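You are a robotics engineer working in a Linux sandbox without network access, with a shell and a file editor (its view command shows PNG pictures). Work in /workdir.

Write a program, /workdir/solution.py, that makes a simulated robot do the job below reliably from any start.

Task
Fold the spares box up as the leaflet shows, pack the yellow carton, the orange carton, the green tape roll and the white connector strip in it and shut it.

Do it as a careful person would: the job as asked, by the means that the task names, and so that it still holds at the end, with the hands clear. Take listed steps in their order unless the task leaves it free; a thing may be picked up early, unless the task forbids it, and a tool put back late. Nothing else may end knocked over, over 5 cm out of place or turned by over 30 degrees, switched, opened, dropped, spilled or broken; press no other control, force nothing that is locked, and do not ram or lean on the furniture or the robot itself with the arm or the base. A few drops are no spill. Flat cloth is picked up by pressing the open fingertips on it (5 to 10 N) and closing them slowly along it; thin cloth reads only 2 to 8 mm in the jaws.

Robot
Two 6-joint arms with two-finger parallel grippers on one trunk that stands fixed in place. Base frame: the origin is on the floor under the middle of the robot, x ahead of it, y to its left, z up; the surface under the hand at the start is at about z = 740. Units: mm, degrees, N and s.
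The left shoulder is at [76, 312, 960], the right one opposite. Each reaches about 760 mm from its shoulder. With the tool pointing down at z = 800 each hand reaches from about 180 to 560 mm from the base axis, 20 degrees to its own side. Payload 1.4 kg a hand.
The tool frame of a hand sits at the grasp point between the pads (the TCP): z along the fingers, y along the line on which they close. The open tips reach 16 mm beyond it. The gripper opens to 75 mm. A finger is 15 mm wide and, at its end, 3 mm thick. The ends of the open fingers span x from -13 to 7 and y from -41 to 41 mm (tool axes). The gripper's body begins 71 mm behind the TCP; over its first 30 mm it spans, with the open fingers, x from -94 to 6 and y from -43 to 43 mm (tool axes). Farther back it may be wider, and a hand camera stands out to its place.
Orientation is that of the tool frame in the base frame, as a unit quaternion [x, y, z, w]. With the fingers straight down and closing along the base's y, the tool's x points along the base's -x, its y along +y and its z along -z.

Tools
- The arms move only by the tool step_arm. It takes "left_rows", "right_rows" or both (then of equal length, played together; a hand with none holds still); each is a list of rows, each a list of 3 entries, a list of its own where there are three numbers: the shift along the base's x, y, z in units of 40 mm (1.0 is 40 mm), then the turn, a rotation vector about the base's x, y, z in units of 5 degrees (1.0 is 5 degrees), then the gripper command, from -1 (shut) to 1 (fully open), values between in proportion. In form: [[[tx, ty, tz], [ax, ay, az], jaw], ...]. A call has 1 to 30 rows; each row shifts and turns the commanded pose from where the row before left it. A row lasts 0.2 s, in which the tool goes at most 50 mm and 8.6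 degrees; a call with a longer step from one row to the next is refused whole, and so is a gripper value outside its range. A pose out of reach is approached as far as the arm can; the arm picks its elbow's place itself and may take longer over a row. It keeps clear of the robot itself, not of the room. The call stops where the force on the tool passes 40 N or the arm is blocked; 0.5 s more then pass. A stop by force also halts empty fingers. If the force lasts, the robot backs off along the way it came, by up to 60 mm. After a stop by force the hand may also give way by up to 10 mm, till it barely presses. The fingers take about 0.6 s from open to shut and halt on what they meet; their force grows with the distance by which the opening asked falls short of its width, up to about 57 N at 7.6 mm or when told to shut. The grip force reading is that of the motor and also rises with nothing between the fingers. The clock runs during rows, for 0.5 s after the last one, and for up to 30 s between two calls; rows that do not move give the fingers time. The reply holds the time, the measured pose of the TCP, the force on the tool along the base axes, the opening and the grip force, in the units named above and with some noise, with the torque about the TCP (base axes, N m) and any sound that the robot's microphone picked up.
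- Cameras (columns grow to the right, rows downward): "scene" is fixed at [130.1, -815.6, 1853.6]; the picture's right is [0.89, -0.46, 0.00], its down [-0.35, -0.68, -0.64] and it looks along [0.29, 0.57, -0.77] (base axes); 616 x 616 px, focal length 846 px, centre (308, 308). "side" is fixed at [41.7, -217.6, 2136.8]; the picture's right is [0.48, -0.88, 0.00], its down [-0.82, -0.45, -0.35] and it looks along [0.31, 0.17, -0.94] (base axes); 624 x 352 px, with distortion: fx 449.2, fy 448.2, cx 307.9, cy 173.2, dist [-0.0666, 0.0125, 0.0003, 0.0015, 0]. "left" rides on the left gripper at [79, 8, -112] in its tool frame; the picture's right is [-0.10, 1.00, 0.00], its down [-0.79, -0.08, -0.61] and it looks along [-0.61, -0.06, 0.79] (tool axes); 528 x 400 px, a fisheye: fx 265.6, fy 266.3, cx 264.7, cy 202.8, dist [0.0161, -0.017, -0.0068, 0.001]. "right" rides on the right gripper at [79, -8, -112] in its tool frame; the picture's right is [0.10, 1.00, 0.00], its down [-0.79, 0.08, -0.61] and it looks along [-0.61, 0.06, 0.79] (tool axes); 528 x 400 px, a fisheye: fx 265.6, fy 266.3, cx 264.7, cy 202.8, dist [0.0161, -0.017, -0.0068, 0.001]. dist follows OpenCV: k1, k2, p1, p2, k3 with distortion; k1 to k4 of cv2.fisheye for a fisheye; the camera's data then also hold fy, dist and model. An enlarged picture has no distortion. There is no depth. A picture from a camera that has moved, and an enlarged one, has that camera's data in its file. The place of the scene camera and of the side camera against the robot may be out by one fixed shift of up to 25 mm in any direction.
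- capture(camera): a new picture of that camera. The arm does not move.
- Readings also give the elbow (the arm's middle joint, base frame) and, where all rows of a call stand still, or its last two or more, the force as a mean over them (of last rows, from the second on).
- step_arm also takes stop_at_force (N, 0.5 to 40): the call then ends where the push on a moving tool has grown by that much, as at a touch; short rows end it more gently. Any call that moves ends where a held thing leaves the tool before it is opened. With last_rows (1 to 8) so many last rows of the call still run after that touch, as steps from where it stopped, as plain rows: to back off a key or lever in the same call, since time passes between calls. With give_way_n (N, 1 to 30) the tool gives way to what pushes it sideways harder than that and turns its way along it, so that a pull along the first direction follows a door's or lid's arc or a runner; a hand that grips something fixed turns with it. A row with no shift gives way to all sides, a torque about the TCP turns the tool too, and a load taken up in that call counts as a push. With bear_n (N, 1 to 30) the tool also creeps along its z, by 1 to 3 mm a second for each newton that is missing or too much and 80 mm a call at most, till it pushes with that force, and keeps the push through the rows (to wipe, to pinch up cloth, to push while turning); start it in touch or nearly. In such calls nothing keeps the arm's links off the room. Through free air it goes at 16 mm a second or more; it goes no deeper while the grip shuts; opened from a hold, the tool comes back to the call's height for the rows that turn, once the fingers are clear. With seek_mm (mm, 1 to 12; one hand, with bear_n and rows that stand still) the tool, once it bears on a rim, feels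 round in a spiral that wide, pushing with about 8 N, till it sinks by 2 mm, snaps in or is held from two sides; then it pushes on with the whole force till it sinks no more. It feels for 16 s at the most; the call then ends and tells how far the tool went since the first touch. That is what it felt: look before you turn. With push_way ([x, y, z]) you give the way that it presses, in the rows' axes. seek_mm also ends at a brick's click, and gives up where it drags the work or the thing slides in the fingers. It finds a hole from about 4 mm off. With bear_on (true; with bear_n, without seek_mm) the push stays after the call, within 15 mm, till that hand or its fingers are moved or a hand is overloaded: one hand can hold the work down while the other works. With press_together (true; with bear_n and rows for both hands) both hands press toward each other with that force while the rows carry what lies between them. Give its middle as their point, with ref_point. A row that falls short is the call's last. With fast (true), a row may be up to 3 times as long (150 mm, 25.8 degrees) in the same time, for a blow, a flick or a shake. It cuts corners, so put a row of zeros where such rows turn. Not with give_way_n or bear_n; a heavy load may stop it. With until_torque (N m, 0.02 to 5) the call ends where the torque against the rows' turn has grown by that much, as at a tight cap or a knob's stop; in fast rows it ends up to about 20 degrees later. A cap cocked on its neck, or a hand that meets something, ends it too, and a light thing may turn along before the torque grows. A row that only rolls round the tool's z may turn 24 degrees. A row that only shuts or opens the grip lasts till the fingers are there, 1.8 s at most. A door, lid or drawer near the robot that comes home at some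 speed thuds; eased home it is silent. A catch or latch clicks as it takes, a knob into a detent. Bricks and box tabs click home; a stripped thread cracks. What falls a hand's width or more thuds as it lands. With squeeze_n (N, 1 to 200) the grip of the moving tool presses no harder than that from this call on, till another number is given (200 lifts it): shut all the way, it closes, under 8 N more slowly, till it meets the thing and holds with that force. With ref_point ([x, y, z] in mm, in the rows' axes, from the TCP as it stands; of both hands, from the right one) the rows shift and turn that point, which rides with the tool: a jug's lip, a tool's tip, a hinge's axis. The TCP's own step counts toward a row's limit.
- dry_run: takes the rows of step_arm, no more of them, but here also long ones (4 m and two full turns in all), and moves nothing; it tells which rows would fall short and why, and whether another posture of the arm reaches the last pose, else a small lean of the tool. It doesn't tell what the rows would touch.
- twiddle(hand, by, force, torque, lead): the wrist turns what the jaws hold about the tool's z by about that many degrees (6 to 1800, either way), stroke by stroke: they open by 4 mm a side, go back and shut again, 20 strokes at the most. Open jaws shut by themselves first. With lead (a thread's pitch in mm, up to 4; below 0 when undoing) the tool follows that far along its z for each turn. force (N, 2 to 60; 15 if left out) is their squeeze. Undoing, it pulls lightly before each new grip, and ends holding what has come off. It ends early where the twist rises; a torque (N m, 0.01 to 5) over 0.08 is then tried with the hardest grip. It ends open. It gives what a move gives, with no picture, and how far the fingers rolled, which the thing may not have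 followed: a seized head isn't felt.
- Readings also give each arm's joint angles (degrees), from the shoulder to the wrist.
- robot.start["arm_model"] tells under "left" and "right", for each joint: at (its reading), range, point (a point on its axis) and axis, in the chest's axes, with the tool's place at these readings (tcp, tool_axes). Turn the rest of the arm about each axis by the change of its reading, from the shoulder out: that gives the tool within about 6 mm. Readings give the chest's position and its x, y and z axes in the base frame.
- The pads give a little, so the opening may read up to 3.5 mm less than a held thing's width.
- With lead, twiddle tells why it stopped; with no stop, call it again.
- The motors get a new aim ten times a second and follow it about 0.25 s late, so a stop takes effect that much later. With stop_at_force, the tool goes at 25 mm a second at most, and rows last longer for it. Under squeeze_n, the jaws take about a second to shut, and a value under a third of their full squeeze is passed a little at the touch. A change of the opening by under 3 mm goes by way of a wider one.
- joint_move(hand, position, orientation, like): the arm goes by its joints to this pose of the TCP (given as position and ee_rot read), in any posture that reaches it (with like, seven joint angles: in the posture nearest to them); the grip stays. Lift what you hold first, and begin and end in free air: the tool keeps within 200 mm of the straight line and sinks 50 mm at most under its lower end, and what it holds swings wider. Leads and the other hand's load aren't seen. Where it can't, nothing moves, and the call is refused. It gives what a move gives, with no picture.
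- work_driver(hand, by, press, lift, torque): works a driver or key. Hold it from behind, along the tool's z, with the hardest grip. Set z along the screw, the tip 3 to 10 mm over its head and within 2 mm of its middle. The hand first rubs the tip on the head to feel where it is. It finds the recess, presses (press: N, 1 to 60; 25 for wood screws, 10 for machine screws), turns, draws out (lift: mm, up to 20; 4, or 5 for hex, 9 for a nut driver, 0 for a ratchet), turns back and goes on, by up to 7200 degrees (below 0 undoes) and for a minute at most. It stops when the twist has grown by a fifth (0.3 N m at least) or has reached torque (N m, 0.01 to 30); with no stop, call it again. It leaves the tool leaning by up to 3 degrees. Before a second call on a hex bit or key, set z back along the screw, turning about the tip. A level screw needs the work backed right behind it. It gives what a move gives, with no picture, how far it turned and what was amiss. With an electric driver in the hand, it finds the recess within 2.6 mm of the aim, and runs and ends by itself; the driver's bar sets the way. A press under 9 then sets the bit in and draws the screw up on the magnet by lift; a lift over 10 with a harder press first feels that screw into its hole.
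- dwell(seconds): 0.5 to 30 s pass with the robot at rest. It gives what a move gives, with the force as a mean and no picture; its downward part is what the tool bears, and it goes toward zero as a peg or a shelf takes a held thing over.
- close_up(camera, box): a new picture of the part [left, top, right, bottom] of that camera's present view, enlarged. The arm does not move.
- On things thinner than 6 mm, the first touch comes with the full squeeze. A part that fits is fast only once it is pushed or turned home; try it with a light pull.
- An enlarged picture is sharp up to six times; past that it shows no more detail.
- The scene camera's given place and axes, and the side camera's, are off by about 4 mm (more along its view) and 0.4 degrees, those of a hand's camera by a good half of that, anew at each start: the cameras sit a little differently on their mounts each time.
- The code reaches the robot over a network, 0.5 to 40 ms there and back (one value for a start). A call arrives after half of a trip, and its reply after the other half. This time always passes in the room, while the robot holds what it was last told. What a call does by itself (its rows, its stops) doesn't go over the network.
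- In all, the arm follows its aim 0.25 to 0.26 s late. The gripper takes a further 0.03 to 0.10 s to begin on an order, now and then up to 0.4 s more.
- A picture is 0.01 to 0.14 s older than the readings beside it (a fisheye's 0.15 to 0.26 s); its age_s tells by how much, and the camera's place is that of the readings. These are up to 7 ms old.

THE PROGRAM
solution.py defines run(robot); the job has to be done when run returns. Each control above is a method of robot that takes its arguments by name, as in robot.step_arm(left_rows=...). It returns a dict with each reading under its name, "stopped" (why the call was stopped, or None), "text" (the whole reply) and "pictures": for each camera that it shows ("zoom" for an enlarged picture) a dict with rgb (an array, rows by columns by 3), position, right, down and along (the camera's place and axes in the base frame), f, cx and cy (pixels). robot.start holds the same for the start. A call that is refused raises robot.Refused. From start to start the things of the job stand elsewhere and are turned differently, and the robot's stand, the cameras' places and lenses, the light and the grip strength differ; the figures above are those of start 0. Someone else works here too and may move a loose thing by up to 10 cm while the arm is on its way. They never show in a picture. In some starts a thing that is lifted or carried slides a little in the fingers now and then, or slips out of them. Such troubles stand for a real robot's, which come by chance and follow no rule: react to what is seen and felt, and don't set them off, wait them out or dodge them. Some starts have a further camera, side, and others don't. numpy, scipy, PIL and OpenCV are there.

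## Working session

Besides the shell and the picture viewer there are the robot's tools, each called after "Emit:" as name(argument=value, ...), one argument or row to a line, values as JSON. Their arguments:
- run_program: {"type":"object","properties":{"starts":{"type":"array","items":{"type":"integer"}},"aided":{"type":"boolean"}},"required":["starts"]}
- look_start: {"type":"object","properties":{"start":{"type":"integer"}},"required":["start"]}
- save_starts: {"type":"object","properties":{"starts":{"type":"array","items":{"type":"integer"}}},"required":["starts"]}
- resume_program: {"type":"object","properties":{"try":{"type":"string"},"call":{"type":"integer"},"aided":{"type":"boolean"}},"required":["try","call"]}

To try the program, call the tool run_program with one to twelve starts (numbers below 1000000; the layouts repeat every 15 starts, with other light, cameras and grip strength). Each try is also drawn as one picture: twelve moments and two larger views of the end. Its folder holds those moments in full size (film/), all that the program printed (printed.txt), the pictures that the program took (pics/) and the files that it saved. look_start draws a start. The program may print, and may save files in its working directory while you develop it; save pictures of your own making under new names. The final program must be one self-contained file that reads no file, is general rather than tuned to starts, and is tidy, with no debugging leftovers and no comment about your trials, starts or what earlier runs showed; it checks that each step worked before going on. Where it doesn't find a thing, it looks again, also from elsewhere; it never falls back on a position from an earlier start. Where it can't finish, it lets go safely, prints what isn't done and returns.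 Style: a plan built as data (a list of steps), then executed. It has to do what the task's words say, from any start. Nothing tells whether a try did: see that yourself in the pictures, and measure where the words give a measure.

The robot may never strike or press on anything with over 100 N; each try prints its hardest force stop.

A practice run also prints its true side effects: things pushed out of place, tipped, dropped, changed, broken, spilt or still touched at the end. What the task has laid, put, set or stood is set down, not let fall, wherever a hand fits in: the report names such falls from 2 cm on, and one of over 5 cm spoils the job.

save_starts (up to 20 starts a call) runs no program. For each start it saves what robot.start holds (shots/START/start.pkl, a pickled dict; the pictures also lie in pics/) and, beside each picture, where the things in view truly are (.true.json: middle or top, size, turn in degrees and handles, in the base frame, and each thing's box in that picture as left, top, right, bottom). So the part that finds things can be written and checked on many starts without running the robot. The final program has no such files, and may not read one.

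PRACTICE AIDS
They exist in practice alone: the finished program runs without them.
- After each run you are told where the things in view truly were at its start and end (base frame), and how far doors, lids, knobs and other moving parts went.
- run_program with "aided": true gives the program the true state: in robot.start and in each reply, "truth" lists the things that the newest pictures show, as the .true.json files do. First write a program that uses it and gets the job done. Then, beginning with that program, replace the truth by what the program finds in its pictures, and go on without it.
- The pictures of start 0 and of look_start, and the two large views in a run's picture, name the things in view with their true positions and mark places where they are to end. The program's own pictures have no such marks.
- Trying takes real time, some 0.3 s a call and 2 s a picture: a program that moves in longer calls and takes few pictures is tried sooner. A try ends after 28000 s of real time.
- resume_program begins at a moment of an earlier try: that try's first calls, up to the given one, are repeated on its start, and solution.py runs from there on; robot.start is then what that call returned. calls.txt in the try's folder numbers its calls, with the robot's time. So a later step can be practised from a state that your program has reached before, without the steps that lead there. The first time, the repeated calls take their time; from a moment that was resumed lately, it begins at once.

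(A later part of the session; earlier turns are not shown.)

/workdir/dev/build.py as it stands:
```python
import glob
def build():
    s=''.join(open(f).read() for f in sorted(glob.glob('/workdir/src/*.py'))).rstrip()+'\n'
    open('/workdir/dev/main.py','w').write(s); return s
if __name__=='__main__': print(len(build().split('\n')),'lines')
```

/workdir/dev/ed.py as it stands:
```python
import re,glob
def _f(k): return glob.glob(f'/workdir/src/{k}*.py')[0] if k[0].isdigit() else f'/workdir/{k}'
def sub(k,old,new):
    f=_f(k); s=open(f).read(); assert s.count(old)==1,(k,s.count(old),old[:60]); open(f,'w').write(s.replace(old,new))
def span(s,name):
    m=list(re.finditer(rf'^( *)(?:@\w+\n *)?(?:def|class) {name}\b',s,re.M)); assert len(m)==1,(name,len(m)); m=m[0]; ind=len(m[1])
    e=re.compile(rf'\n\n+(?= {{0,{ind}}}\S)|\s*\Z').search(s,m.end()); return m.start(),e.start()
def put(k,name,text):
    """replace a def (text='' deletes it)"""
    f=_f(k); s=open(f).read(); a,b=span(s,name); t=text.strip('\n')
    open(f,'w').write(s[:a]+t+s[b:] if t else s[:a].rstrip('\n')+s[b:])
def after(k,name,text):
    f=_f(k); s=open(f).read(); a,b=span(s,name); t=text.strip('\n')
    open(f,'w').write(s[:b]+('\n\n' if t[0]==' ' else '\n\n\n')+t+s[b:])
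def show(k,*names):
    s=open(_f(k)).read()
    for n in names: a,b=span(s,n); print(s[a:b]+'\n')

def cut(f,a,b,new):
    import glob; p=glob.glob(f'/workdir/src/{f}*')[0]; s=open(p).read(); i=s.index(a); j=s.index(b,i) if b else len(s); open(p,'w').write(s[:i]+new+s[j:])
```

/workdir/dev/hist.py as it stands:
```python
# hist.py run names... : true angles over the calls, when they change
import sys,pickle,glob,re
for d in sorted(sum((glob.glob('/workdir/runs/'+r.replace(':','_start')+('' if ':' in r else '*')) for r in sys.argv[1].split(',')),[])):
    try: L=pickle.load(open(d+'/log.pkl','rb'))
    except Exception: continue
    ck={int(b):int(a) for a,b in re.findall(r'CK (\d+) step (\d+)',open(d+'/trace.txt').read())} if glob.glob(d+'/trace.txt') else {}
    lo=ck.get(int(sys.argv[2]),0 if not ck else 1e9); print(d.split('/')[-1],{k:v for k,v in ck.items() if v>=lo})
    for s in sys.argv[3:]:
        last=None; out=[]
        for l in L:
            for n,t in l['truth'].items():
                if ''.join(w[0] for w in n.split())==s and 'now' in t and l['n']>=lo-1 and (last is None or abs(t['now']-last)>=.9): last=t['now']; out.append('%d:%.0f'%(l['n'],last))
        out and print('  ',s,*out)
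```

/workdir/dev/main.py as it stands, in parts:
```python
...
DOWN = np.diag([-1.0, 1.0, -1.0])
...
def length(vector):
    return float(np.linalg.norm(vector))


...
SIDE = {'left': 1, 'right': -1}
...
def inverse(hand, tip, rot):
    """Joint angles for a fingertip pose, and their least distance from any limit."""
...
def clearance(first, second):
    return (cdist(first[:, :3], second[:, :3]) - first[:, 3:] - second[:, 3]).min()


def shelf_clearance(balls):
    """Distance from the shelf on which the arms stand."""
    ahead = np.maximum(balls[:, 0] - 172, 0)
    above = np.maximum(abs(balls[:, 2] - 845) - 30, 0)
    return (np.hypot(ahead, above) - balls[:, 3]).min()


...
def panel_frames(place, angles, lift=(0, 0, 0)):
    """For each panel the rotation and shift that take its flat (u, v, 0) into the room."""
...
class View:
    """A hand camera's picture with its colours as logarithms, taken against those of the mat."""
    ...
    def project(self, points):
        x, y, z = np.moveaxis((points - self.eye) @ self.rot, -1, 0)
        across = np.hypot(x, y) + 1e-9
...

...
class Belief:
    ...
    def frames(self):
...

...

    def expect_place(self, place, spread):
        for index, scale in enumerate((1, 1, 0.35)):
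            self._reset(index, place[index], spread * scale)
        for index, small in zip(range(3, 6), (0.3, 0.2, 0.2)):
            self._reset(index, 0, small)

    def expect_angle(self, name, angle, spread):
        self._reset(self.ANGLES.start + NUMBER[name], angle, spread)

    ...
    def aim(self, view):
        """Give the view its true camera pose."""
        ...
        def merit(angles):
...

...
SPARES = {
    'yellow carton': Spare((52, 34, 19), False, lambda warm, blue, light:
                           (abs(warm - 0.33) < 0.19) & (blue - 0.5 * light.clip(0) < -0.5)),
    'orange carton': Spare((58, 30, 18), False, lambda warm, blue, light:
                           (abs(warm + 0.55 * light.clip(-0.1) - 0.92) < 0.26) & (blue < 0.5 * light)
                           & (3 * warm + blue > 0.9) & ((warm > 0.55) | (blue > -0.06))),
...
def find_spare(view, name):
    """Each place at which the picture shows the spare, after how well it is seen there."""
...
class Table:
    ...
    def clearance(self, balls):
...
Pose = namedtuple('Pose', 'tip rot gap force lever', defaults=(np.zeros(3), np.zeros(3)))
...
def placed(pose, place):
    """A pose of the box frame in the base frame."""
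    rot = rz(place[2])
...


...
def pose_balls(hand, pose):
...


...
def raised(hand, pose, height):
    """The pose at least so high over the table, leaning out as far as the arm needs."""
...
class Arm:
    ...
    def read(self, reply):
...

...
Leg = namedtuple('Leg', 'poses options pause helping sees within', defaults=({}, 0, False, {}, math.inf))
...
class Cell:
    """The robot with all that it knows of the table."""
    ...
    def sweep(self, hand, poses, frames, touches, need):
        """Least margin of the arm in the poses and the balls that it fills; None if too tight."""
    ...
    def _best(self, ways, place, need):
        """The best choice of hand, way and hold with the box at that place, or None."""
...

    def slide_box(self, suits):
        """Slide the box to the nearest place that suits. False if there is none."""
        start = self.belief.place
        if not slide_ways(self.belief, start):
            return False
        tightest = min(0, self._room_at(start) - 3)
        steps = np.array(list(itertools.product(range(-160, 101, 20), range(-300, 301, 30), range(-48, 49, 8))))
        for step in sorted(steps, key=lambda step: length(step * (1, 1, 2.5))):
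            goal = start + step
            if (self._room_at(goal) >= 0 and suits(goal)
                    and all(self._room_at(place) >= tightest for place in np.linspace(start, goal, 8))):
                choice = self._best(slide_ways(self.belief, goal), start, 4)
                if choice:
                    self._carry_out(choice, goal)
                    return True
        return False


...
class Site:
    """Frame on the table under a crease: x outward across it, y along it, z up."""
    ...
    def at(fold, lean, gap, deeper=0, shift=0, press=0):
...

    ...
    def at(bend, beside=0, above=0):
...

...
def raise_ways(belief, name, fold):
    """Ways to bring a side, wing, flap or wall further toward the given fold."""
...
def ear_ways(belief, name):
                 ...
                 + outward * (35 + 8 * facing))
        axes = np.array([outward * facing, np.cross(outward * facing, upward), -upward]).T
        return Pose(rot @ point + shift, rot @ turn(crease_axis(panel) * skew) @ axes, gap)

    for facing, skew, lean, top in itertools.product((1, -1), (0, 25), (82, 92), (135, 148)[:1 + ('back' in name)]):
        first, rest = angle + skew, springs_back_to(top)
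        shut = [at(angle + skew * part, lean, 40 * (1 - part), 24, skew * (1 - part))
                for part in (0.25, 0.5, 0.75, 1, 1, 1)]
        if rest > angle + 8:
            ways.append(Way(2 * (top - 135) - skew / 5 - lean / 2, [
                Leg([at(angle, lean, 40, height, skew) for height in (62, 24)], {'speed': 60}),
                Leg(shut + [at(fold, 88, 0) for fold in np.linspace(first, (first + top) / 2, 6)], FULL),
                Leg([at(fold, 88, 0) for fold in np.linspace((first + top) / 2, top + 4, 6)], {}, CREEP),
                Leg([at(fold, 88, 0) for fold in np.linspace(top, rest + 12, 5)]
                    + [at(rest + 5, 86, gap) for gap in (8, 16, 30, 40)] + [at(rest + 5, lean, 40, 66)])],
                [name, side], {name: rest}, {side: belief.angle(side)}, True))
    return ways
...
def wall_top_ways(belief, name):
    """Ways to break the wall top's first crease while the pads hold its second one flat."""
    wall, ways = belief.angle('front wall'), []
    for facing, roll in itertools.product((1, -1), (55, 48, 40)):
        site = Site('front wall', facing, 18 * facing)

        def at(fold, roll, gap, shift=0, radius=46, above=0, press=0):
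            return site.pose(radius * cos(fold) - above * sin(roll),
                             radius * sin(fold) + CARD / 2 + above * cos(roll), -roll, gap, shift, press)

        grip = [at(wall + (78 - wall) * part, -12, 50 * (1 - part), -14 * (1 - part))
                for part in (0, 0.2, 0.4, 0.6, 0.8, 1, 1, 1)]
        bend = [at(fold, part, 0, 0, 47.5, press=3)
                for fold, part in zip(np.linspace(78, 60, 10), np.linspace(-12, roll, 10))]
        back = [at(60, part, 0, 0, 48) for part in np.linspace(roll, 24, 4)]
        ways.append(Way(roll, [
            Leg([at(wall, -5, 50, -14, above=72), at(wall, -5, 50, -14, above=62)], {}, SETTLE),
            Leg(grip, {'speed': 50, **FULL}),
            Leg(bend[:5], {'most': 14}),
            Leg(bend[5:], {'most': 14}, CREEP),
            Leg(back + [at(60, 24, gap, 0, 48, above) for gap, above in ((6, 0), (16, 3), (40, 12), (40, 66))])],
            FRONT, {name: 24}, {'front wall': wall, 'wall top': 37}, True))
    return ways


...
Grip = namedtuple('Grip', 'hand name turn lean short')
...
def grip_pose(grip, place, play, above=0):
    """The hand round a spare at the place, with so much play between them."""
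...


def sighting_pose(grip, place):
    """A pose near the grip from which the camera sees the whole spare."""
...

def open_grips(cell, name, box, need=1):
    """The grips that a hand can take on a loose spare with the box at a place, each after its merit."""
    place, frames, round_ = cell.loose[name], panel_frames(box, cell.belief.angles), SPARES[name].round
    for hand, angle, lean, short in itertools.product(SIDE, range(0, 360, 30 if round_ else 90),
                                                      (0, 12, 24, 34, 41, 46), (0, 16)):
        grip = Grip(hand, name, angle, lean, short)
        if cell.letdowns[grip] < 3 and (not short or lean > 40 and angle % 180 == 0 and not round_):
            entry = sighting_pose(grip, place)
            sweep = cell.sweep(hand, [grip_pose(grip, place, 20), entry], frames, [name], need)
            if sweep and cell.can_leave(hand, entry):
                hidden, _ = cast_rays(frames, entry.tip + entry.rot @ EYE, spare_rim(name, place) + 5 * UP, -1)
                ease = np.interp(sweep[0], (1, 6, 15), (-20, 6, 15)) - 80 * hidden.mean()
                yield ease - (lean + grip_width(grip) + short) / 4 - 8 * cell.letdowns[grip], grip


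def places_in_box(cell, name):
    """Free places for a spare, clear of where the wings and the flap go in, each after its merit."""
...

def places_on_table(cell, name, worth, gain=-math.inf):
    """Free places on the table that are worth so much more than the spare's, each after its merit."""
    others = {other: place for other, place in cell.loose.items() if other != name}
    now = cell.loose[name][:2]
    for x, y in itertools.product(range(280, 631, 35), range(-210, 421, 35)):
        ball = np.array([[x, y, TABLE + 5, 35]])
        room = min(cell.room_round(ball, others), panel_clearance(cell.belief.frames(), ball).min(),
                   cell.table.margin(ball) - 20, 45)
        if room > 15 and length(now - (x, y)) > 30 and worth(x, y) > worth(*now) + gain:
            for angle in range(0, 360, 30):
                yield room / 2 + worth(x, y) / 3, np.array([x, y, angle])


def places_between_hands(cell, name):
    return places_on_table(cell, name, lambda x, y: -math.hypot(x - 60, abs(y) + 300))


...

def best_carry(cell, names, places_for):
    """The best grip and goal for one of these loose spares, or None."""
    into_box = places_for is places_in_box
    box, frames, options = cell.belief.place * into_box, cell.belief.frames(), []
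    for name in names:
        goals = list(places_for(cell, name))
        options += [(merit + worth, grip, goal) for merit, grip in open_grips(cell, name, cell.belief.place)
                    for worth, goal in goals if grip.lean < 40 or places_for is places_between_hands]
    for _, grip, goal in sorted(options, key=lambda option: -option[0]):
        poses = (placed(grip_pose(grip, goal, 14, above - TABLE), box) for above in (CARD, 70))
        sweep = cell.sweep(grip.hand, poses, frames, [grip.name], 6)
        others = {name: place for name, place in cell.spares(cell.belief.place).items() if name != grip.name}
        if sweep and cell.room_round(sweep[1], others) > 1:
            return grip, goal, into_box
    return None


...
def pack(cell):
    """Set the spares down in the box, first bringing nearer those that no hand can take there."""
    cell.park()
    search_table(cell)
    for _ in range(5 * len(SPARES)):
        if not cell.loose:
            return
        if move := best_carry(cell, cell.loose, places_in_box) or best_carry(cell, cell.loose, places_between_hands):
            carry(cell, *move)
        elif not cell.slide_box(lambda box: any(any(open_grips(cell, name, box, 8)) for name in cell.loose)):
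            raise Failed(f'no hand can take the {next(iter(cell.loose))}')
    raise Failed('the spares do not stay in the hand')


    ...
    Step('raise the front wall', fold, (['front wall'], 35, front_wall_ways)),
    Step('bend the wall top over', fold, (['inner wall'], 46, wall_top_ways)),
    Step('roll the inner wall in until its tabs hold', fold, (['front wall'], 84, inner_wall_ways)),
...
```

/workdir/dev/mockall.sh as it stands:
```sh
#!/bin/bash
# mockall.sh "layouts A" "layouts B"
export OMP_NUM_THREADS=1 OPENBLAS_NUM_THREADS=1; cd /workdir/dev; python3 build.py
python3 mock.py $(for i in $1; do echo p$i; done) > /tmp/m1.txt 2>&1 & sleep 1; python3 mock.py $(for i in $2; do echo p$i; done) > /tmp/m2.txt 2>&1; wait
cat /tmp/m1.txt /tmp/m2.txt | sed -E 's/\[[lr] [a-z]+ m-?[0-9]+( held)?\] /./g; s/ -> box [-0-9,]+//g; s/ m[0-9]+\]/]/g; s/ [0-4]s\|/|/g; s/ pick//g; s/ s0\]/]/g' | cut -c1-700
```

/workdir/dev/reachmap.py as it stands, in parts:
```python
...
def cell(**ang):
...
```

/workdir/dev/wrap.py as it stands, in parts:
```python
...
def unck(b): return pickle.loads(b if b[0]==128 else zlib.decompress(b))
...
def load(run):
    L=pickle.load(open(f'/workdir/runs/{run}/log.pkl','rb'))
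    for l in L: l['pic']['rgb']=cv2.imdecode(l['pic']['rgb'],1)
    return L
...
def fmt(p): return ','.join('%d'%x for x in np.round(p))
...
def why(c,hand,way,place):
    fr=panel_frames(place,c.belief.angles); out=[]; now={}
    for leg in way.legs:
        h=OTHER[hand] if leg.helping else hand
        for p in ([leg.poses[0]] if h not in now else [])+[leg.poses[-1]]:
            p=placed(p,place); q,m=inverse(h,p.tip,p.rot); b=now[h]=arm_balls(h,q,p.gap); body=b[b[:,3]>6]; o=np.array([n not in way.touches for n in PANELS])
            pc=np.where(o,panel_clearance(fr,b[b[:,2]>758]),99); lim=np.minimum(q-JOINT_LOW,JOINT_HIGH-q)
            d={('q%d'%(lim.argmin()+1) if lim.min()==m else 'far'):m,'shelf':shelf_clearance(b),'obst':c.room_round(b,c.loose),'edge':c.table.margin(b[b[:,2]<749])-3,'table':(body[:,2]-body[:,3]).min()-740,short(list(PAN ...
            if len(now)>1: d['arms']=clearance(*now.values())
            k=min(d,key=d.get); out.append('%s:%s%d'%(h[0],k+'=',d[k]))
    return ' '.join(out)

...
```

```bash
cd /workdir/dev; export OMP_NUM_THREADS=1 OPENBLAS_NUM_THREADS=1; python3 - <<'EOF'
from ed import *
sub('80',"(['inner wall'], 46, wall_top_ways)","(['inner wall'], 42, wall_top_ways)")
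sub('70',"site = Site('front wall', facing, 18 * facing)\n","site, last = Site('front wall', facing, 18 * facing), min(60, roll + 10)\n")
sub('70',"np.linspace(78, 60, 10)","np.linspace(78, last, 10)")
sub('70',"back = [at(60, part","back = [at(last, part")
sub('70',"Leg(back + [at(60, 24,","Leg(back + [at(last, 24,")
sub('70',"if rest > angle + 8:","if rest > angle + 5:")
sub('75',"def places_on_table(cell, name, worth, gain=-math.inf):","def places_on_table(cell, name, worth, gain):")
sub('75',"lambda x, y: -math.hypot(x - 60, abs(y) + 300))","lambda x, y: -math.hypot(x - 60, abs(y) + 300), 25)")
sub('75',"if room > 15 and length(now - (x, y)) > 30 and worth","if room > 15 and worth")
sub('75',"def open_grips(cell, name, box, need=1):\n    \"\"\"The grips that a hand can take on a loose spare with the box at a place, each after its merit.\"\"\"","def open_grips(cell, name, need):\n    \"\"\"The grips that a hand can take on a loose spare with that margin, each after its merit.\"\"\"")
sub('75',"panel_frames(box, cell.belief.angles), SPARES","cell.belief.frames(), SPARES")
sub('75',"def best_carry(cell, names, places_for):","def best_carry(cell, names, places_for, need=1):")
sub('75',"open_grips(cell, name, cell.belief.place)\n","open_grips(cell, name, need)\n")
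after('75','best_carry','''def next_carry(cell, need=1):
    """A carry into the box, or else one that brings a spare nearer to the other hand."""
    return (best_carry(cell, cell.loose, places_in_box, need)
            or best_carry(cell, cell.loose, places_between_hands, need))''')
sub('80',"if move := best_carry(cell, cell.loose, places_in_box) or best_carry(cell, cell.loose, places_between_hands):","if move := next_carry(cell):")
sub('80',"elif not cell.slide_box(lambda box: any(any(open_grips(cell, name, box, 8)) for name in cell.loose)):","elif not any(cell.slide_box(lambda place: next_carry(cell.with_box_at(place), need), 0) for need in (7, 1)):")
sub('60','''def slide_box(self, suits):
        """Slide the box to the nearest place that suits. False if there is none."""''','''def slide_box(self, suits, turn_by=48):
        """Slide the box to the nearest place that suits, turning it that far at most. False if there is none."""''')
sub('60',"steps = np.array(list(itertools.product(range(-160, 101, 20), range(-300, 301, 30), range(-48, 49, 8))))\n        for step in sorted(steps, key=lambda step: length(step * (1, 1, 2.5))):",
"steps = itertools.product(range(-160, 101, 20), range(-300, 301, 30), range(-turn_by, turn_by + 1, 8))\n        for step in sorted(steps, key=lambda step: length(np.multiply(step, (1, 1, 2.5)))):")
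after('60','room_round','''    def with_box_at(self, place):
        """A copy of the workplace to plan with."""
        twin = copy.copy(self)
        twin.belief = copy.deepcopy(self.belief)
        twin.belief.expect_place(place, 0)
        return twin''')
show('40','expect_place','expect_angle','bend')
EOF
time ./mockall.sh "0 1 2 3 4 5 6 7" "8 9 10 11 12 13 14" | sed -E 's/^(L[0-9]+).*\|8\|/\1/' | cut -c1-320; python3 - <<'EOF'
from wrap import *
CKs=pickle.load(open('../runs/118_start60/ck.pkl','rb')); print(sorted(CKs)[-8:])
c,T=unck(CKs[953]); c.packed.pop('green tape roll'); c.loose['green tape roll']=np.array([315.,140,0]); t=time.time(); print(next_carry(c),time.time()-t)
Cell._carry_out=lambda s,ch,goal: print(goal,s.belief.place)
print(c.slide_box(lambda p:next_carry(c.with_box_at(p),7),0),time.time()-t)
EOF
```

```text
    def expect_place(self, place, spread):
        for index, scale in enumerate((1, 1, 0.35)):
            self._reset(index, place[index], spread * scale)
        for index, small in zip(range(3, 6), (0.3, 0.2, 0.2)):
            self._reset(index, 0, small)

    def expect_angle(self, name, angle, spread):
        self._reset(self.ANGLES.start + NUMBER[name], angle, spread)

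    def bend(self, name):
        """A panel's angle together with that of the narrow panel that leads to it, if any."""
        return self.angle(name) + (name in ('inner wall', 'lid') and self.angle(PANELS[name].parent))

2128 lines
L0 [l white t0 l24] [r yello t0 l34] [l orang t270 l34] [l green t120 l46] -> table 315,175,150 [r green t270 l24] |9| [r slide 382,-156,3] .|10| .|11| |12| END
L1 [r white t0 l34] [r green t330 l24] [r orang t90 l34] [l yello t270 l46] -> table 280,70,0 [r yello t90 l0] |9| [r slide 368,-146,2] .|10 23s| [r slide 368,-146,10] .|11| |12| END
L2 [r green t0 l24] [l yello t90 l0] -> table 315,70,300 [r yello t180 l0] [l orang t0 l24] -> table 315,70,60 [r orang t0 l12] [l white t0 l46 s16] -> table 315,70,240 [r white t180 l12] |9| [r slide 374,-170,-11] .|10 19s| .|11| |12| END
L3 [l white t180 l34] [l yello t0 l0] [l green t330 l0] [l orang t180 l12] |9| .|10| .|11| |12| END
L4 [l yello t270 l12] [l orang t0 l0] [l green t180 l24] [r slide 425,17,191] [r white t0 l41 s16] -> table 385,175,0 [l white t0 l24] |9| .|10| [l slide 425,17,183] .|11| |12| END
L5 [r green t210 l0] [l yello t0 l0] -> table 350,70,0 [r yello t90 l12] [l white t0 l24] -> table 350,70,0 [r white t0 l12] [l orang t270 l34] -> table 350,70,0 [r orang t0 l12] |9| [r slide 369,-169,0] .|10 22s| .|11| |12| END
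L6 [l green t150 l34] [l orang t180 l34] [l white t270 l24] -> table 385,210,0 [r white t90 l34] [r slide 497,-147,18] [l yello t180 l24] -> table 385,210,60 [r yello t0 l34] |9| [r slide 457,-87,10] .|10| [r slide 457,-87,2] .|11| |12| END
L7 [r green t0 l24] [l white t180 l34] -> table 385,35,60 [r white t0 l12] [l yello t180 l24] -> table 385,35,60 [r yello t90 l0] [l orang t0 l41] -> table 385,35,0 [r orang t0 l12] |9| [r slide 430,-101,2] .|10 11s| .|11| |12| END
L8 [r yello t270 l0] [l white t0 l0] -> table 280,0,30 [r white t0 l0] [l orang t0 l46] -> table 280,0,240 [r orang t180 l12] [l green t150 l34] -> table 280,0,60 [r green t30 l0] |9| [r slide 337,-190,-6] .|10 36s| .|11| |12| END
L9 [r white t0 l24] [r green t30 l0] [r orang t270 l34] [l yello t0 l12] -> table 280,0,210 [r yello t270 l12] |9| [r slide 347,-181,-12] .|10 21s| .|11| |12| END
L10 [r white t0 l24] [r yello t90 l34] [r green t0 l0] [r orang t270 l34] |9| [r slide 365,-173,-9] .|10 22s| .|11| |12| END
L11 [r yello t270 l12] [r orang t0 l12] [r green t210 l34] [l white t0 l41] -> table 315,0,240 [r white t180 l12] |9| [r slide 355,-177,-4] .|10 38s| .|11| |12| END
L12 [l white t180 l24] [l yello t270 l12] [l green t120 l24] [l orang t180 l34] |9| .|10| .|11| |12| END
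L13 [l white t180 l34] [l yello t270 l0] [l green t90 l0] [l orang t0 l12] |9| .|10| .|11| |12| END
L14 [r yello t270 l24] [r green t210 l34] [l white t0 l12] -> table 350,105,0 [r white t0 l12] [l orang t180 l46 s16] -> table 350,105,60 [r orang t0 l12] |9| [r slide 402,-144,1] .|10 16s| .|11| |12| END
[520, 542, 555, 953, 960, 989, 1050, 1051]
None 0.4780466556549072
[ 429.6 -193.1   12.8] [ 429.6 -193.1   12.8]
True 0.8382086753845215
real	3m24.191s
user	6m22.645s
sys	0m0.910s
```

```bash
cd /workdir/dev; export OMP_NUM_THREADS=1 OPENBLAS_NUM_THREADS=1; python3 - <<'EOF'
from ed import *
sub('60',"for step in sorted(steps, key=lambda step: length(np.multiply(step, (1, 1, 2.5)))):","for step in sorted(filter(any, steps), key=lambda step: length(np.multiply(step, (1, 1, 2.5)))):")
EOF
python3 build.py; python3 - <<'EOF'
from wrap import *
CKs=pickle.load(open('../runs/118_start60/ck.pkl','rb'))
c,T=unck(CKs[953]); c.packed.pop('green tape roll'); print(c.packed, [x for x in c.belief.__dict__], c.belief.frames()[1][0], c.belief.angles)
for p in ([315.,140,0],[350.,175,0],[320,120.,0],[350,145.,0]):
    c.loose['green tape roll']=np.array(p); print(p,next_carry(c),next_carry(c.with_box_at(c.belief.place)),[(round(m),g[0][0],g[2],g[3]) for m,g in open_grips(c,'green tape roll',1) if g.hand=='right'])
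print({tuple(p[:2]) for m,p in places_in_box(c,'green tape roll')})
EOF
```

```text
2128 lines
{'orange carton': array([26.6, 24.9, -0.3]), 'white connector strip': array([-44.1,  32. ,  90.2]), 'yellow carton': array([ 19.8, -31.9, 180.5])} ['x', 'cov', 'seen_at', 'heeded', 'sup'] [ 429.6 -193.1  741.4] [  0.   90.4  88.1 101.6   0.2   0.   61.1  89.8  90.7  91.3  94.5  90.1  89.7  91.6 104.3]
[315.0, 140, 0] None (Grip(hand='right', name='green tape roll', turn=120, lean=34, short=0), array([-36, -28, 210]), True) [(-23, 'r', 30, 12), (-8, 'r', 60, 12), (-30, 'r', 60, 24), (-8, 'r', 90, 12), (-3, 'r', 90, 24), (-39, 'r', 90, 34), (-7, 'r', 120, 12), (-3, 'r', 120, 24), (-31, 'r', 120, 34), (-5, 'r', 150, 0), (-7, 'r', 150, 12), (-25, 'r', 180, 0)]
[350.0, 175, 0] (Grip(hand='left', name='green tape roll', turn=0, lean=0, short=0), array([315, 140,  30]), False) (Grip(hand='right', name='green tape roll', turn=90, lean=34, short=0), array([-36, -28, 240]), True) [(-5, 'r', 30, 24), (-10, 'r', 30, 34), (-3, 'r', 60, 24), (-5, 'r', 60, 34), (-12, 'r', 60, 41), (-16, 'r', 60, 46), (-6, 'r', 90, 24), (-5, 'r', 90, 34), (-7, 'r', 90, 41), (-8, 'r', 90, 46), (-10, 'r', 120, 34), (-34, 'r', 120, 41)]
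[320, 120.0, 0] None None [(-33, 'r', 90, 12), (-51, 'r', 120, 12)]
[350, 145.0, 0] None (Grip(hand='right', name='green tape roll', turn=90, lean=34, short=0), array([-36, -28, 240]), True) [(-3, 'r', 90, 24), (-42, 'r', 90, 34), (-7, 'r', 120, 24), (-56, 'r', 120, 34)]
{(np.int64(-48), np.int64(-28)), (np.int64(-36), np.int64(-28))}
```

```bash
cd /workdir/dev; python3 - <<'EOF'
from ed import *
sub('75',"sweep = cell.sweep(grip.hand, poses, frames, [grip.name], 6)","sweep = cell.sweep(grip.hand, poses, frames, [grip.name], need + 5)")
EOF
for r in 113 115 116 118; do python3 tr.py $r | grep -oE "^== .*|\[[lr] pick [^]]*\] [^[]*" | grep -E "^==|LOST|False|left the tool|t[1-9][0-9] (->|$)|z7[6-9][0-9]" | sed -E 's/NOFIT [0-9]+ //g; s/0,0,0 //; s/CK.*//' | tr '\n' ' ' | sed 's/== /\n/g' | awk 'NF>1' | cut -c1-420; done
```

```text
113_start12 [l pick white t0 l12 s0] 463 True gap 19.5 421,280,96 / 432,264,95 z787 t0 -> box -36,44,0 471 353,-114,3 / 357,-116,2 z751 t0  [l pick orang t180 l24 s0] 486 True gap 29.1 599,218,153 / 590,215,-29 z776 t1 -> box 36,44,180 494 424,-107,182 / 429,-110,2 z752 t0  [l pick green t240 l24 s0] 507 True gap 47.7 503,251,88 / 504,250,73 z781 t1 -> box -36,-30,30 515 352,-181,32 / 357,-186,39 z752 t0  
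113_start3 [l pick yello t0 l0 s0] 501 True gap 33.5 408,239,50 / 411,240,51 z789 t0 -> box 36,44,180 509 387,-54,364 / 396,-50,3 z752 t0  [l pick white t180 l34 s0] 521 True gap 19.0 597,170,153 / 577,185,152 z768 t5 -> box -36,-30,0 529 453,26,183 / 464,37,-176 z751 t0  [l pick orang t180 l12 s0] 541 True gap 29.0 519,217,178 / 510,219,-1 z779 t2 -> box 36,-30,0 549 383,22,184 / 385,26,4 z752 t0  [l pick green t210
113_start6 [l pick green t210 l34 s0] 449 True gap 47.9 496,219,74 / 507,234,166 z777 t0 -> box -36,44,60 457 473,-115,77 / 475,-118,-172 z752 t0  [l pick orang t0 l0 s0] 472 True gap 28.8 388,271,88 / 403,267,-92 z791 t1 -> table 385,210,0 479 385,210,0 / 397,205,-180 z749 t0  [r pick orang t90 l34 s0] 492 True gap 56.6 390,208,180 / 393,186,-179 z772 t1 -> box 42,-20,270 499 568,-153,287 / 570,-158,107 z752 t0  [l 
113_start7 [r pick green t330 l0 s0] 482 False gap 75.0 / 340,126,28 z749 t0  [r pick green t210 l0 s0] 493 True gap 47.7 346,129,100 / 338,122,29 z782 t2 -> box -36,-30,210 502 418,-306,216 / 415,-308,152 z752 t0  [l pick yello t180 l15 s0] 518 True gap 33.3 547,177,166 / 522,183,165 z783 t2 -> table 385,105,60 525 385,105,60 / 377,113,61 z749 t0  [r pick yello t0 l24 s0] 537 True gap 33.2 390,120,60 / 371,90,61 z77
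115_start1 [r pick white t0 l34 s0] 513 True gap 19.0 530,-6,73 / 523,-42,73 z773 t1 -> box 36,-38,0 521 412,-369,-4 / 409,-376,-4 z751 t0  [r pick green t330 l24 s0] 537 False gap 74.9 324,239,124 / 327,225,103 z749 t0  [r pick green t300 l34 s0] 546 True gap 46.7 324,236,129 / 334,205,94 z774 t1 -> box -36,46,150 555 346,-280,146 / 345,-275,117 z752 t0  [r pick orang t270 l34 s0] 572 False gap 74.9 / 428,148,-177 z
115_start13 [l pick white t180 l34 s0] 538 False gap 40.5 633,120,135 / 596,95,131 z748 t0  [l pick yello t270 l0 s0] 545 True gap 51.4 413,278,62 / 421,277,61 z787 t1 -> box -36,-38,180 554 470,38,0 / 480,31,0 z752 t0  [l pick white t180 l24 s0] 565 True gap 19.0 587,98,132 / 580,111,131 z773 t2 -> box 36,-38,0 572 400,41,-181 / 408,38,177 z751 t0  [l pick green t30 l0 s0] 590 False gap 66.5 534,282,102 / 567,281,-7
115_start6 [l pick green t150 l24 s0] 466 True gap 47.5 496,217,90 / 503,230,166 z781 t0 -> box -36,46,120 475 446,-102,124 / 451,-106,180 z752 t0  [l pick orang t180 l34 s0] 490 True gap 29.1 390,273,89 / 400,289,-92 z784 t1 -> box 36,34,120 497 519,-108,124 / 523,-111,-55 z752 t0  [l pick white t270 l34 s0] 510 True gap 58.9 616,306,105 / 603,293,-75 z771 t3 -> box -18,-18,30 518 471,-165,35 / 476,-172,-145 z751 t0
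115_start8 [r pick yello t270 l0 s0] 547 True gap 51.7 294,125,55 / 281,119,-126 z784 t1 -> box 36,-38,180 556 466,-363,180 / 453,-367,-1 z752 t0  [l pick white t0 l0 s0] 561 False gap 74.6 / 556,160,77 z748 t0  [l pick white t270 l24 s0] 572 True gap 59.7 575,184,78 / 548,180,77 z779 t1 -> table 28579 280,0,0 / 269,3,-2 z748 t0  [r pick white t270 l0 s0] 591 True gap 59.7 278,10,178 / 266,0,-2 z787 t1 -> box -36,46,
116_start30 [r pick orang t0 l12 s0] 600 True gap 29.3 / 304,130,-151 z799 t3 -> box 36,-28,0 608 503,-190,19 / 490,-196,-162 z752 t0  
116_start32 [l pick white t0 l46 s16] 612 True gap 19.0 / 716,199,3 z790 t2 -> table 315,105,270 617 315,105,270 / 318,102,-89 z748 t0  
116_start34 [l pick green t0 l34 s0] 739 False gap 75.0 / 608,174,12 z749 t0  [l pick green t30 l34 s0] 753 False gap 67.0 / 614,165,8 z749 t0  [l pick green t300 l34 s0] 761 False gap 74.9 / 614,165,8 z749 t0  [l pick white t270 l34 s0] 795 False gap 74.8 623,64,85 / 636,53,81 z748 t0  
116_start39 [r pick yello t90 l12 s0] 594 False gap 74.8 / 272,-3,28 z749 t0  
116_start41 [l pick white t180 l41 s0] 663 True gap 19.4 / 590,58,-175 z799 t1 -> table 280,0,60 670 280,0,60 / 275,10,60 z748 t0   [r pick white t0 l12 s0] 682 False gap 40.1 / 347,16,61 z748 t0  
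118_start60 [r pick yello t0 l34 s0] 589 True gap 33.2 / 317,173,-113 z799 t3 -> box 36,-28,0 597 471,-212,13 / 461,-218,-166 z752 t0  [l pick green t270 l34 s0] !(left): theH thing left the tool  !(left): force 40 N 611 False gap 67.0 / 663,37,145 z749 t0   [l pick green t150 l46 s0] 649 True gap 43.2 / 643,42,144 z795 t1 -> table 315,140,120 656 315,140,120 / 323,124,74 z749 t0  
118_start61 [r pick orang t90 l34 s0] 530 False gap 74.8 / 428,148,-177 z749 t0   [r pick orang t270 l34 s0] 537 False gap 74.8 / 428,148,-177 z749 t0   [r pick orang t270 l34 s0] 543 False gap 74.8 / 428,148,-177 z749 t0   [r pick orang t270 l34 s0] 549 False gap 74.8 / 428,148,-177 z749 t0   [l pick yello t270 l46 s0] 604 True gap 51.0 / 654,63,-117 z795 t1 -> table 280,70,0 611 280,70,0 / 282,52,178 z749 t0   
118_start64 [l pick green t150 l24 s0] 1206 False gap 66.7 / 626,173,13 z749 t0  [l pick green t150 l34 s0] 1210 False gap 74.9 602,187,194 / 626,173,13 z749 t0  [l pick white t270 l34 s0] !(left): theH thing left the tool 1246 False gap 29.3 / 625,34,53 z748 t180  [r pick white t0 l46 s16] 1258 True gap 19.1 / 603,11,54 z796 t180 -> table 385,245,30 !! 1259  
118_start67 [r pick green t90 l0 s0] 485 False gap 74.6 / 340,126,28 z749 t0  [r pick green t150 l0 s0] 494 False gap 74.6 / 340,126,28 z749 t0  [l pick orang t270 l34 s0] 610 False gap 74.7 / 454,216,-91 z749 t0  
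118_start68 [r pick yello t270 l0 s0] 546 False gap 72.6 / 265,23,-122 z749 t0  [l pick orang t0 l46 s0] 661 True gap 29.3 / 616,158,-140 z796 t2 -> table 280,0,240 669 280,0,240 / 268,1,59 z749 t0  
118_start70 [r pick orang t270 l34 s0] 624 False gap 74.9 / 512,140,-87 z749 t0  [r pick orang t90 l24 s0] 648 False gap 74.9 / 327,64,-152 z749 t0  [r pick orang t90 l12 s0] 653 False gap 74.9 / 353,58,-151 z749 t0  
118_start71 [l pick white t0 l41 s0] 543 True gap 19.0 / 592,44,-176 z799 t1 -> table 280,0,240 549 280,0,240 / 285,4,59 z748 t0   
118_start74 [l pick orang t0 l46 s16] 721 True gap 28.7 / 695,96,-17 z791 t1 -> table 350,70,240 728 350,70,240 / 346,67,-120 z749 t0  
```

```bash
cd /workdir/dev; python3 hist.py 118 11 llw rlw | sed 's/{.*//' | tr '\n' ' ' | sed -E 's/118_start//g; s/ +/ /g; s/[0-9]+://g'; echo; for d in ../runs/118_*; do python3 - $d <<'EOF'
import re,sys
T=open(sys.argv[1]+'/trace.txt').read(); parts=re.split(r'CK \d+ step \d+',T)
print(sys.argv[1][-2:],' '.join('%d:%d'%(i,len(re.findall(r'\[[lr] (?!slide)',p))) for i,p in enumerate(parts) if 0<i<12),'blocked',T.count('blocked'),'clicks',T.count('click'),'thud',T.count('thud'))
EOF
done
```

```text
60 llw 102 rlw 94 61 llw 98 63 rlw 103 64 rlw 101 67 llw 91 rlw 92 68 llw 89 69 llw 92 rlw 102 70 llw 92 71 llw 97 72 llw 102 rlw 95 73 llw 89 rlw 89 74 llw 91 rlw 90 
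60 1:7 2:4 3:2 4:1 5:1 6:1 7:8 8:2 9:21 10:1 11:1 blocked 1 clicks 2 thud 0
61 1:6 2:4 3:2 4:1 5:1 6:1 7:8 8:2 9:10 10:1 11:1 blocked 0 clicks 2 thud 0
63 1:5 2:4 3:2 4:1 5:1 6:1 7:10 8:2 9:4 10:1 11:1 blocked 0 clicks 2 thud 0
64 1:8 2:4 3:2 4:2 5:23 6:1 7:8 8:2 9:8 10:1 11:1 blocked 0 clicks 2 thud 0
67 1:6 2:4 3:2 4:1 5:1 6:1 7:6 8:2 9:10 10:1 11:1 blocked 0 clicks 2 thud 0
68 1:7 2:4 3:2 4:1 5:1 6:1 7:7 8:2 9:8 10:1 11:1 blocked 5 clicks 2 thud 0
69 1:5 2:4 3:2 4:1 5:1 6:1 7:9 8:3 9:5 10:1 11:1 blocked 0 clicks 2 thud 0
70 1:7 2:4 3:2 4:1 5:1 6:1 7:8 8:2 9:8 10:1 11:1 blocked 0 clicks 2 thud 0
71 1:7 2:4 3:1 4:1 5:1 6:1 7:6 8:2 9:5 10:1 11:1 blocked 0 clicks 2 thud 0
72 1:6 2:4 3:2 4:1 5:1 6:1 7:8 8:3 9:4 10:1 11:1 blocked 0 clicks 2 thud 0
73 1:6 2:4 3:2 4:1 5:1 6:1 7:6 8:2 9:4 10:1 11:1 blocked 0 clicks 2 thud 0
74 1:6 2:7 3:2 4:1 5:1 6:1 7:7 8:3 9:8 10:1 11:1 blocked 0 clicks 2 thud 0
```

```bash
cd /workdir/dev; export OMP_NUM_THREADS=1 OPENBLAS_NUM_THREADS=1; python3 build.py; python3 tr.py 118:64 1240 1285 -v | cut -c1-220; cat > miss.py <<'EOF'
from wrap import *
import glob
ims=[]
for d in sorted(glob.glob(f'/workdir/runs/{sys.argv[1]}_*')):
    M=re.findall(r'pick (\w+) [^\]]*\] (\d+) False gap 7\d\.\d 0,0,0',open(d+'/trace.txt').read())
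    if not M: continue
    L={l['n']:l for l in pickle.load(open(d+'/log.pkl','rb'))}
    for nm,n in M:
        l=L[int(n)]; l['pic']['rgb']=cv2.imdecode(l['pic']['rgb'],1); name=[k for k in SPARES if k.startswith(nm)][0]
        v=View(l['pic'],l['hand'],l['motors'],l['way']); B=pickle.loads(l['belief']); B.aim(v)
        print(d[-2:],n,nm,[(round(float(q),1),fmt(p)) for q,p in find_spare(v,name)],end=' | ')
        im=l['pic']['rgb'][...,::-1].copy(); m=SPARES[name].coloured(v.warm,v.blue,v.light)&(v.light>-1)&(v.clear>0)
        q=v.project(np.array(l['truth'][name]['centre'],float)).astype(int) if name in l['truth'] else np.array([264,200]); q=np.clip(q,75,[528-75,400-75])
        im2=im.copy(); im2[m]=(255,0,255); im2[v.clear<=0]//=3; s=np.s_[q[1]-75:q[1]+75,q[0]-75:q[0]+75]; t=np.vstack([im[s],im2[s]]); cv2.putText(t,d[-2:]+':'+n,(2,12),0,.45,(0,255,255)); ims.append(t)
ims+=[ims[0]*0]*(-len(ims)%6); cv2.imwrite('a.png',np.vstack([np.hstack(ims[i:i+6]) for i in range(0,len(ims),6)]))
EOF
python3 miss.py 118
```

```text
2128 lines
== 118_start64
[l pick white t270 l34 s0]    !! 1246 row 9 (left): the held thing left the tool 
1246 False gap 29.3 0,0,0 / 625,34,53 z748 t180 [r pick white t0 l46 s16] 1258 True gap 19.1 0,0,0 / 603,11,54 z796 t180 -> table 385,245,30    !! 1259  ['right hand out of reach, approached as far as the arm can: row 17
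   !! 1261  ['right hand out of reach, approached as far as the arm can: row 1 (row 1: the arm would meet the other arm; short by 9.0 mm and 1.0 degrees)']
   !! 1268  ['right hand out of reach, approached as far as the arm can: row 7 (row 7: the arm would meet the other arm; short by 12.0 mm and 0.0 degrees)']
   !! 1269  ['right hand out of reach, approached as far as the arm can: row 1 (row 1: the arm would meet the other arm; short by 11.0 mm and 0.0 degrees)']
   !! 1270  ['right hand out of reach, approached as far as the arm can: row 1 (row 1: the arm would meet the other arm; short by 12.0 mm and 0.0 degrees)']
1271 385,245,30 / ? 
   !! 1272  ['right hand out of reach, approached as far as the arm can: row 1 (row 1: the arm would meet the other arm; short by 14.0 mm and 0.0 degrees)']
[l pick white t0 l34 s0] 1285 True gap 19.6 0,0,0 / 404,236,25 z810 t180 -> box -36,46,180 1292 475,35,373 / 481,31,13 z751 t180 

61 530 orang [] | 61 537 orang [] | 61 543 orang [] | 61 549 orang [] | 67 485 green [] | 67 494 green [] | Traceback (most recent call last):
  File "/workdir/dev/miss.py", line 9, in <module>
    l=L[int(n)]; l['pic']['rgb']=cv2.imdecode(l['pic']['rgb'],1); name=[k for k in SPARES if k.startswith(nm)][0]
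      ~^^^^^^^^
KeyError: 610
```

```bash
cd /workdir/dev; export OMP_NUM_THREADS=1 OPENBLAS_NUM_THREADS=1; sed -i 's/        l=L\[int(n)\];/        if int(n) not in L: continue\n        l=L[int(n)];/' miss.py; python3 miss.py 118; echo; grep -c "meet" ../runs/11[568]_*/trace.txt | grep -v ":0" | tr '\n' ' '; python3 tr.py 118:67 595 625 -v | cut -c1-200; python3 - <<'EOF'
from wrap import *
g=Grip('right','white connector strip',0,46,16)
for rest in ((300,340,950),(280,420,950),(270,460,960)):
    w=pose_balls('left',Pose(np.array(rest,float),DOWN,40))
    print(rest,[round(clearance(pose_balls('right',grip_pose(g,np.array([385,245,30]),14,a)),w)) for a in (0,70,100)],inverse('left',np.array(rest,float),DOWN),shelf_clearance(w),end=' ')
    out=[]
    for s in (60,61,63,64,67,68,69,70,71,72,73,74):
        CKs=pickle.load(open(f'../runs/118_start{s}/ck.pkl','rb')); c,T=unck(CKs[min(CKs)]); out.append(min(c.table.clearance(pose_balls(h,Pose(np.array(rest,float)*(1,SIDE[h],1),DOWN,75))) for h in SIDE))
    print(np.array(out))
EOF
```

```text
61 530 orang [] | 61 537 orang [] | 61 543 orang [] | 61 549 orang [] | 67 485 green [] | 67 494 green [] | 70 648 orang [] | 70 653 orang [(0.6, '346,62,27'), (0.6, '346,62,27')] | 
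../runs/115_start1/trace.txt:1 ../runs/116_start39/trace.txt:3 ../runs/118_start63/trace.txt:3 ../runs/118_start64/trace.txt:6 ../runs/118_start69/trace.txt:2 ../runs/118_start70/trace.txt:35 == 118_start67
[l pick orang t270 l34 s0] 610 False gap 74.7 0,0,0 / 454,216,-91 z749 t0    NOFIT 612 [23.  33.2]
[l pick orang t0 l0 s0] 622 True gap 29.3 0,0,0 / 454,237,-93 z810 t0 -> table 385,70,0 629 385,70,0 / 377,69,-178 z749 t0 

(300, 340, 950) [34, 23, 18] (array([ -8. ,   3.3, 104.4,  72.3,  90. ,  -8. ]), np.float64(15.684702680279912)) 144.63402591549644 [ 33.  77. 130.  93. 103.  21.  16.  16.  -4. 132. 148.  77.]
(280, 420, 950) [114, 101, 98] (array([-24.4,   4. , 103.7,  72.4,  90. , -24.4]), np.float64(15.638746988783481)) 128.20356855005878 [ -9.  66.  48.  47.  66. -18. -18. -32.  22.  48.  93.  15.]
(270, 460, 960) [155, 142, 138] (array([-32.2,   6.1,  99.1,  74.8,  90. , -32.2]), np.float64(13.170227687410971)) 127.00615502676948 [11. 91. 22. 51. 76. 21. 17. 14. 64. 20. 59. 21.]
```

View /workdir/dev/a.png

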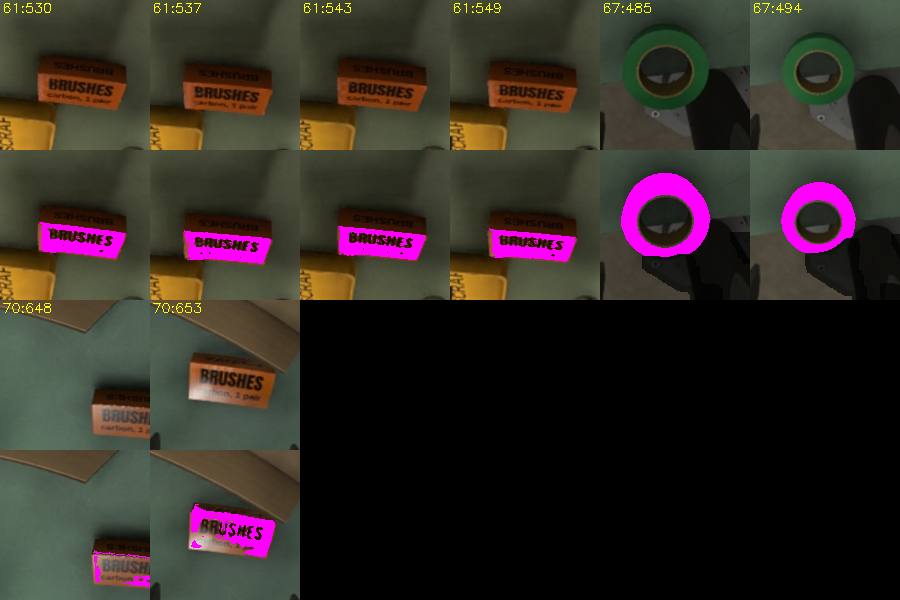

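```bash
cd /workdir/dev; for s in 115_start1 116_start39 118_start63 118_start69 118_start70; do echo $s; grep -B1 "meet" ../runs/$s/trace.txt | sed -E "s/out of reach, approached as far as the arm can: //; s/the arm would meet//; s/ and [0-9.]+ degrees//" | cut -c1-150 | awk 'NR<=5 || NR%9==0'; done
```

```text
115_start1
[r pick white t0 l34 s0] 513 True gap 19.0 530,-6,73 / 523,-42,73 z773 t1 -> box 36,-38,0 521 412,-369,-4 / 409,-376,-4 z751 t0
[r pick green t300 l24 s0]    !! 526  ['right hand row 23 (row 23:  the other arm; short by 12.0 mm)']
116_start39
[r pick green t60 l0 s0] 499 True gap 47.5 0,0,0 / 285,-9,19 z809 t1 -> box -36,46,240 507 329,-250,224 / 314,-256,157 z752 t0 
[r pick orang t270 l34 s0]    !! 514  ['right hand row 29 (row 29:  the other arm; short by 22.0 mm)']
   !! 516  ['right hand row 1 (row 1:  the other arm; short by 15.0 mm)']
   !! 522  ['right hand row 2 (row 2:  the other arm; short by 20.0 mm)']
118_start63
CK 196 step 2
[r slide 401,-154,163 m20]    !! 199  ['left hand row 1 (row 1:  the other arm; short by 31.0 mm)']
   !! 200  ['left hand row 1 (row 1:  the other arm; short by 23.0 mm)']
   !! 201  ['left hand row 1 (row 1:  the other arm; short by 24.0 mm)']
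118_start69
[r pick green t30 l0 s0] 552 True gap 47.7 0,0,0 / 284,-16,19 z806 t2 -> box -36,46,240 560 324,-276,223 / 311,-278,124 z752 t0 
[r pick orang t270 l34 s0]    !! 568  ['right hand row 1 (row 1:  the other arm; short by 13.0 mm)']
   !! 574  ['right hand row 2 (row 2:  the other arm; short by 6.0 mm)']
118_start70
108 seen 407,-266,-3 /406,-266,-3 t0 ls=20/20 [215.5 229.5]
[r ls m356]    !! 109  ["right hand row 24 (row 24:  the robot's body; short by 1.0 mm)"]
   !! 110  ["right hand row 1 (row 1:  the robot's body; short by 1.0 mm)"]
   !! 111  ["right hand row 1 (row 1:  the robot's body; short by 2.0 mm)"]
   !! 112  ["right hand row 1 (row 1:  the robot's body; short by 2.0 mm)"]
   !! 116  ["right hand row 1 (row 1:  the robot's body; short by 2.0 mm)"]
   !! 125  ["right hand row 1 (row 1:  the robot's body; short by 8.0 mm)"]
   !! 135  ["right hand row 1 (row 1:  the robot's body; short by 6.0 mm)"]
   !! 150  ["right hand row 1 (row 1:  the robot's body; short by 8.0 mm)"]
```

```bash
cd /workdir/dev; export OMP_NUM_THREADS=1 OPENBLAS_NUM_THREADS=1; python3 tr.py 118:70 108 175 -v | grep -v meet | cut -c1-200; cat sp.py; python3 - <<'EOF'
from wrap import *
w=pose_balls('left',Pose(np.array([300,340,950.]),DOWN,40))
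for g,p in ((Grip('right','orange carton',270,34,0),(353,222,115)),(Grip('right','green tape roll',300,24,0),(324,239,124)),(Grip('right','green tape roll',300,34,0),(324,236,129)),(Grip('right','yellow carton',0,34,0),(385,210,60)),(Grip('right','yellow carton',0,34,0),(335,202,65))):
    p=np.array(p,float); print(g[1:4],round(clearance(pose_balls('right',grip_pose(g,p,20)),w)),round(clearance(pose_balls('right',sighting_pose(g,p)),w)),round(clearance(pose_balls('right',raised('right',sighting_pose(g,p),90)),w)))
CKs=pickle.load(open('../runs/118_start70/ck.pkl','rb')); c,T=unck(CKs[108]); ch=c._best(raise_ways(c.belief,'left side',150),c.belief.place,5)
print(why(c,ch.hand,ch.way,c.belief.place))
for p in ch.way.legs[0].poses+ch.way.legs[1].poses[::3]:
    b=pose_balls('right',placed(p,c.belief.place)); d=[shelf_clearance(b[i:i+1]) for i in range(len(b))]; i=np.argmin(d); print(i,len(b),b[i],round(d[i]),inverse('right',*placed(p,c.belief.place)[:2])[0])
EOF
```

```text
== 118_start70
108 seen 407,-266,-3 /406,-266,-3 t0 ls=20/20 [215.5 229.5]
154   r g0/43N(-13,-5,27) ls20 | g0/42N(-9,-5,15) ls20 | g40/0N(-14,-7,31) ls20
159 seen 409,-264,-2 /406,-266,-3 t0 ls=20/20 [213.  236.8]
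[r ls m350] 169   r g5/10N(6,3,4) ls40 T3 | g2/57N(11,6,2) ls112 | g40/0N(-2,-1,2) ls66
171 seen 413,-264,-3 /411,-265,-3 t0 ls=67/66 [205.5 258.9]

# sp.py runs... : spare finder against the truth; odd crops in a.png
import sys,glob; sys.path.insert(0,'/workdir/dev')
import build; build.build()
from wrap import *
crops=[]; N=[0,0,0]; E=[]
def crop(l,q,t):
    im=cv2.copyMakeBorder(l['pic']['rgb'][...,::-1],60,60,60,60,0); x,y=np.clip(q,0,(527,399)).astype(int); c=im[y:y+120,x:x+120].copy(); cv2.putText(c,t,(1,10),0,.36,(0,255,255)); crops.append(c)
for pat in sys.argv[1:]:
  for run in sorted(glob.glob(f'/workdir/runs/{pat}*')):
    run=os.path.basename(run); L=load(run); ck=pickle.load(open(f'/workdir/runs/{run}/ck.pkl','rb')); B0=unck(ck[min(ck)])[0].belief if ck else None; del ck
    for l in L:
        B=pickle.loads(l['belief']); B=B0 if not B.place.any() else B
        if B is None or not l['truth']: continue
        v=View(l['pic'],l['hand'],l['motors'],l['way']); B.aim(v)
        for n in SPARES:
            t=l['truth'].get(n); hit=False
            for q,p in find_spare(v,n):
                if q<=3: continue
                if t and length(p[:2]-t['centre'][:2])<35: hit=True; N[0]+=1; E.append(p[:2]-t['centre'][:2])
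                else: N[1]+=1; crop(l,v.project(np.array([*p[:2],750])),'F%s %s:%d q%d'%(n[0],run[:3],l['n'],q))
            if t and not hit:
                r=v.project(spare_rim(n,[*t['centre'][:2],t['yaw']])+(t['centre'][2]-740)*UP)
                if t['centre'][2]<756 and v.sample(v.clear,r[None]).min()>.9 and length(v.eye-t['centre'])<330: N[2]+=1; crop(l,r.mean(0),'m%s %s:%d'%(n[0],run[:3],l['n']))
print('hits,false,missed',N,np.std(E,0))
crops=sorted(crops,key=lambda c:0)[:60]; crops+=[crops[0]*0]*(-len(crops)%12)
cv2.imwrite('/workdir/dev/a.png',np.vstack([np.hstack(crops[i:i+12]) for i in range(0,len(crops),12)]))
('orange carton', 270, 34) 19 14 9
('green tape roll', 300, 24) 6 3 17
('green tape roll', 300, 34) 42 42 40
('yellow carton', 0, 34) 71 65 63
('yellow carton', 0, 34) 75 74 71
r:shelf=10 r:shelf=11 r:q3=16 r:q4=24 r:q3=33
43 53 [ 202.  -297.5  895.9   26. ] 11 [ 47.    4.  161.5  -7.3 114.  -44.5]
43 53 [ 207.3 -297.8  887.4   26. ] 11 [ 45.8   7.6 161.4 -11.3 113.5 -45.8]
38 53 [ 208.2 -165.7  897.6   31. ] 12 [ 43.   16.5 160.4 -20.3 112.5 -48.6]
38 53 [ 203.3 -165.4  894.5   31. ] 6 [ 44.   17.3 161.2 -21.4 112.9 -47.5]
38 53 [ 203.3 -165.4  894.5   31. ] 6 [ 44.   17.3 161.2 -21.4 112.9 -47.5]
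```

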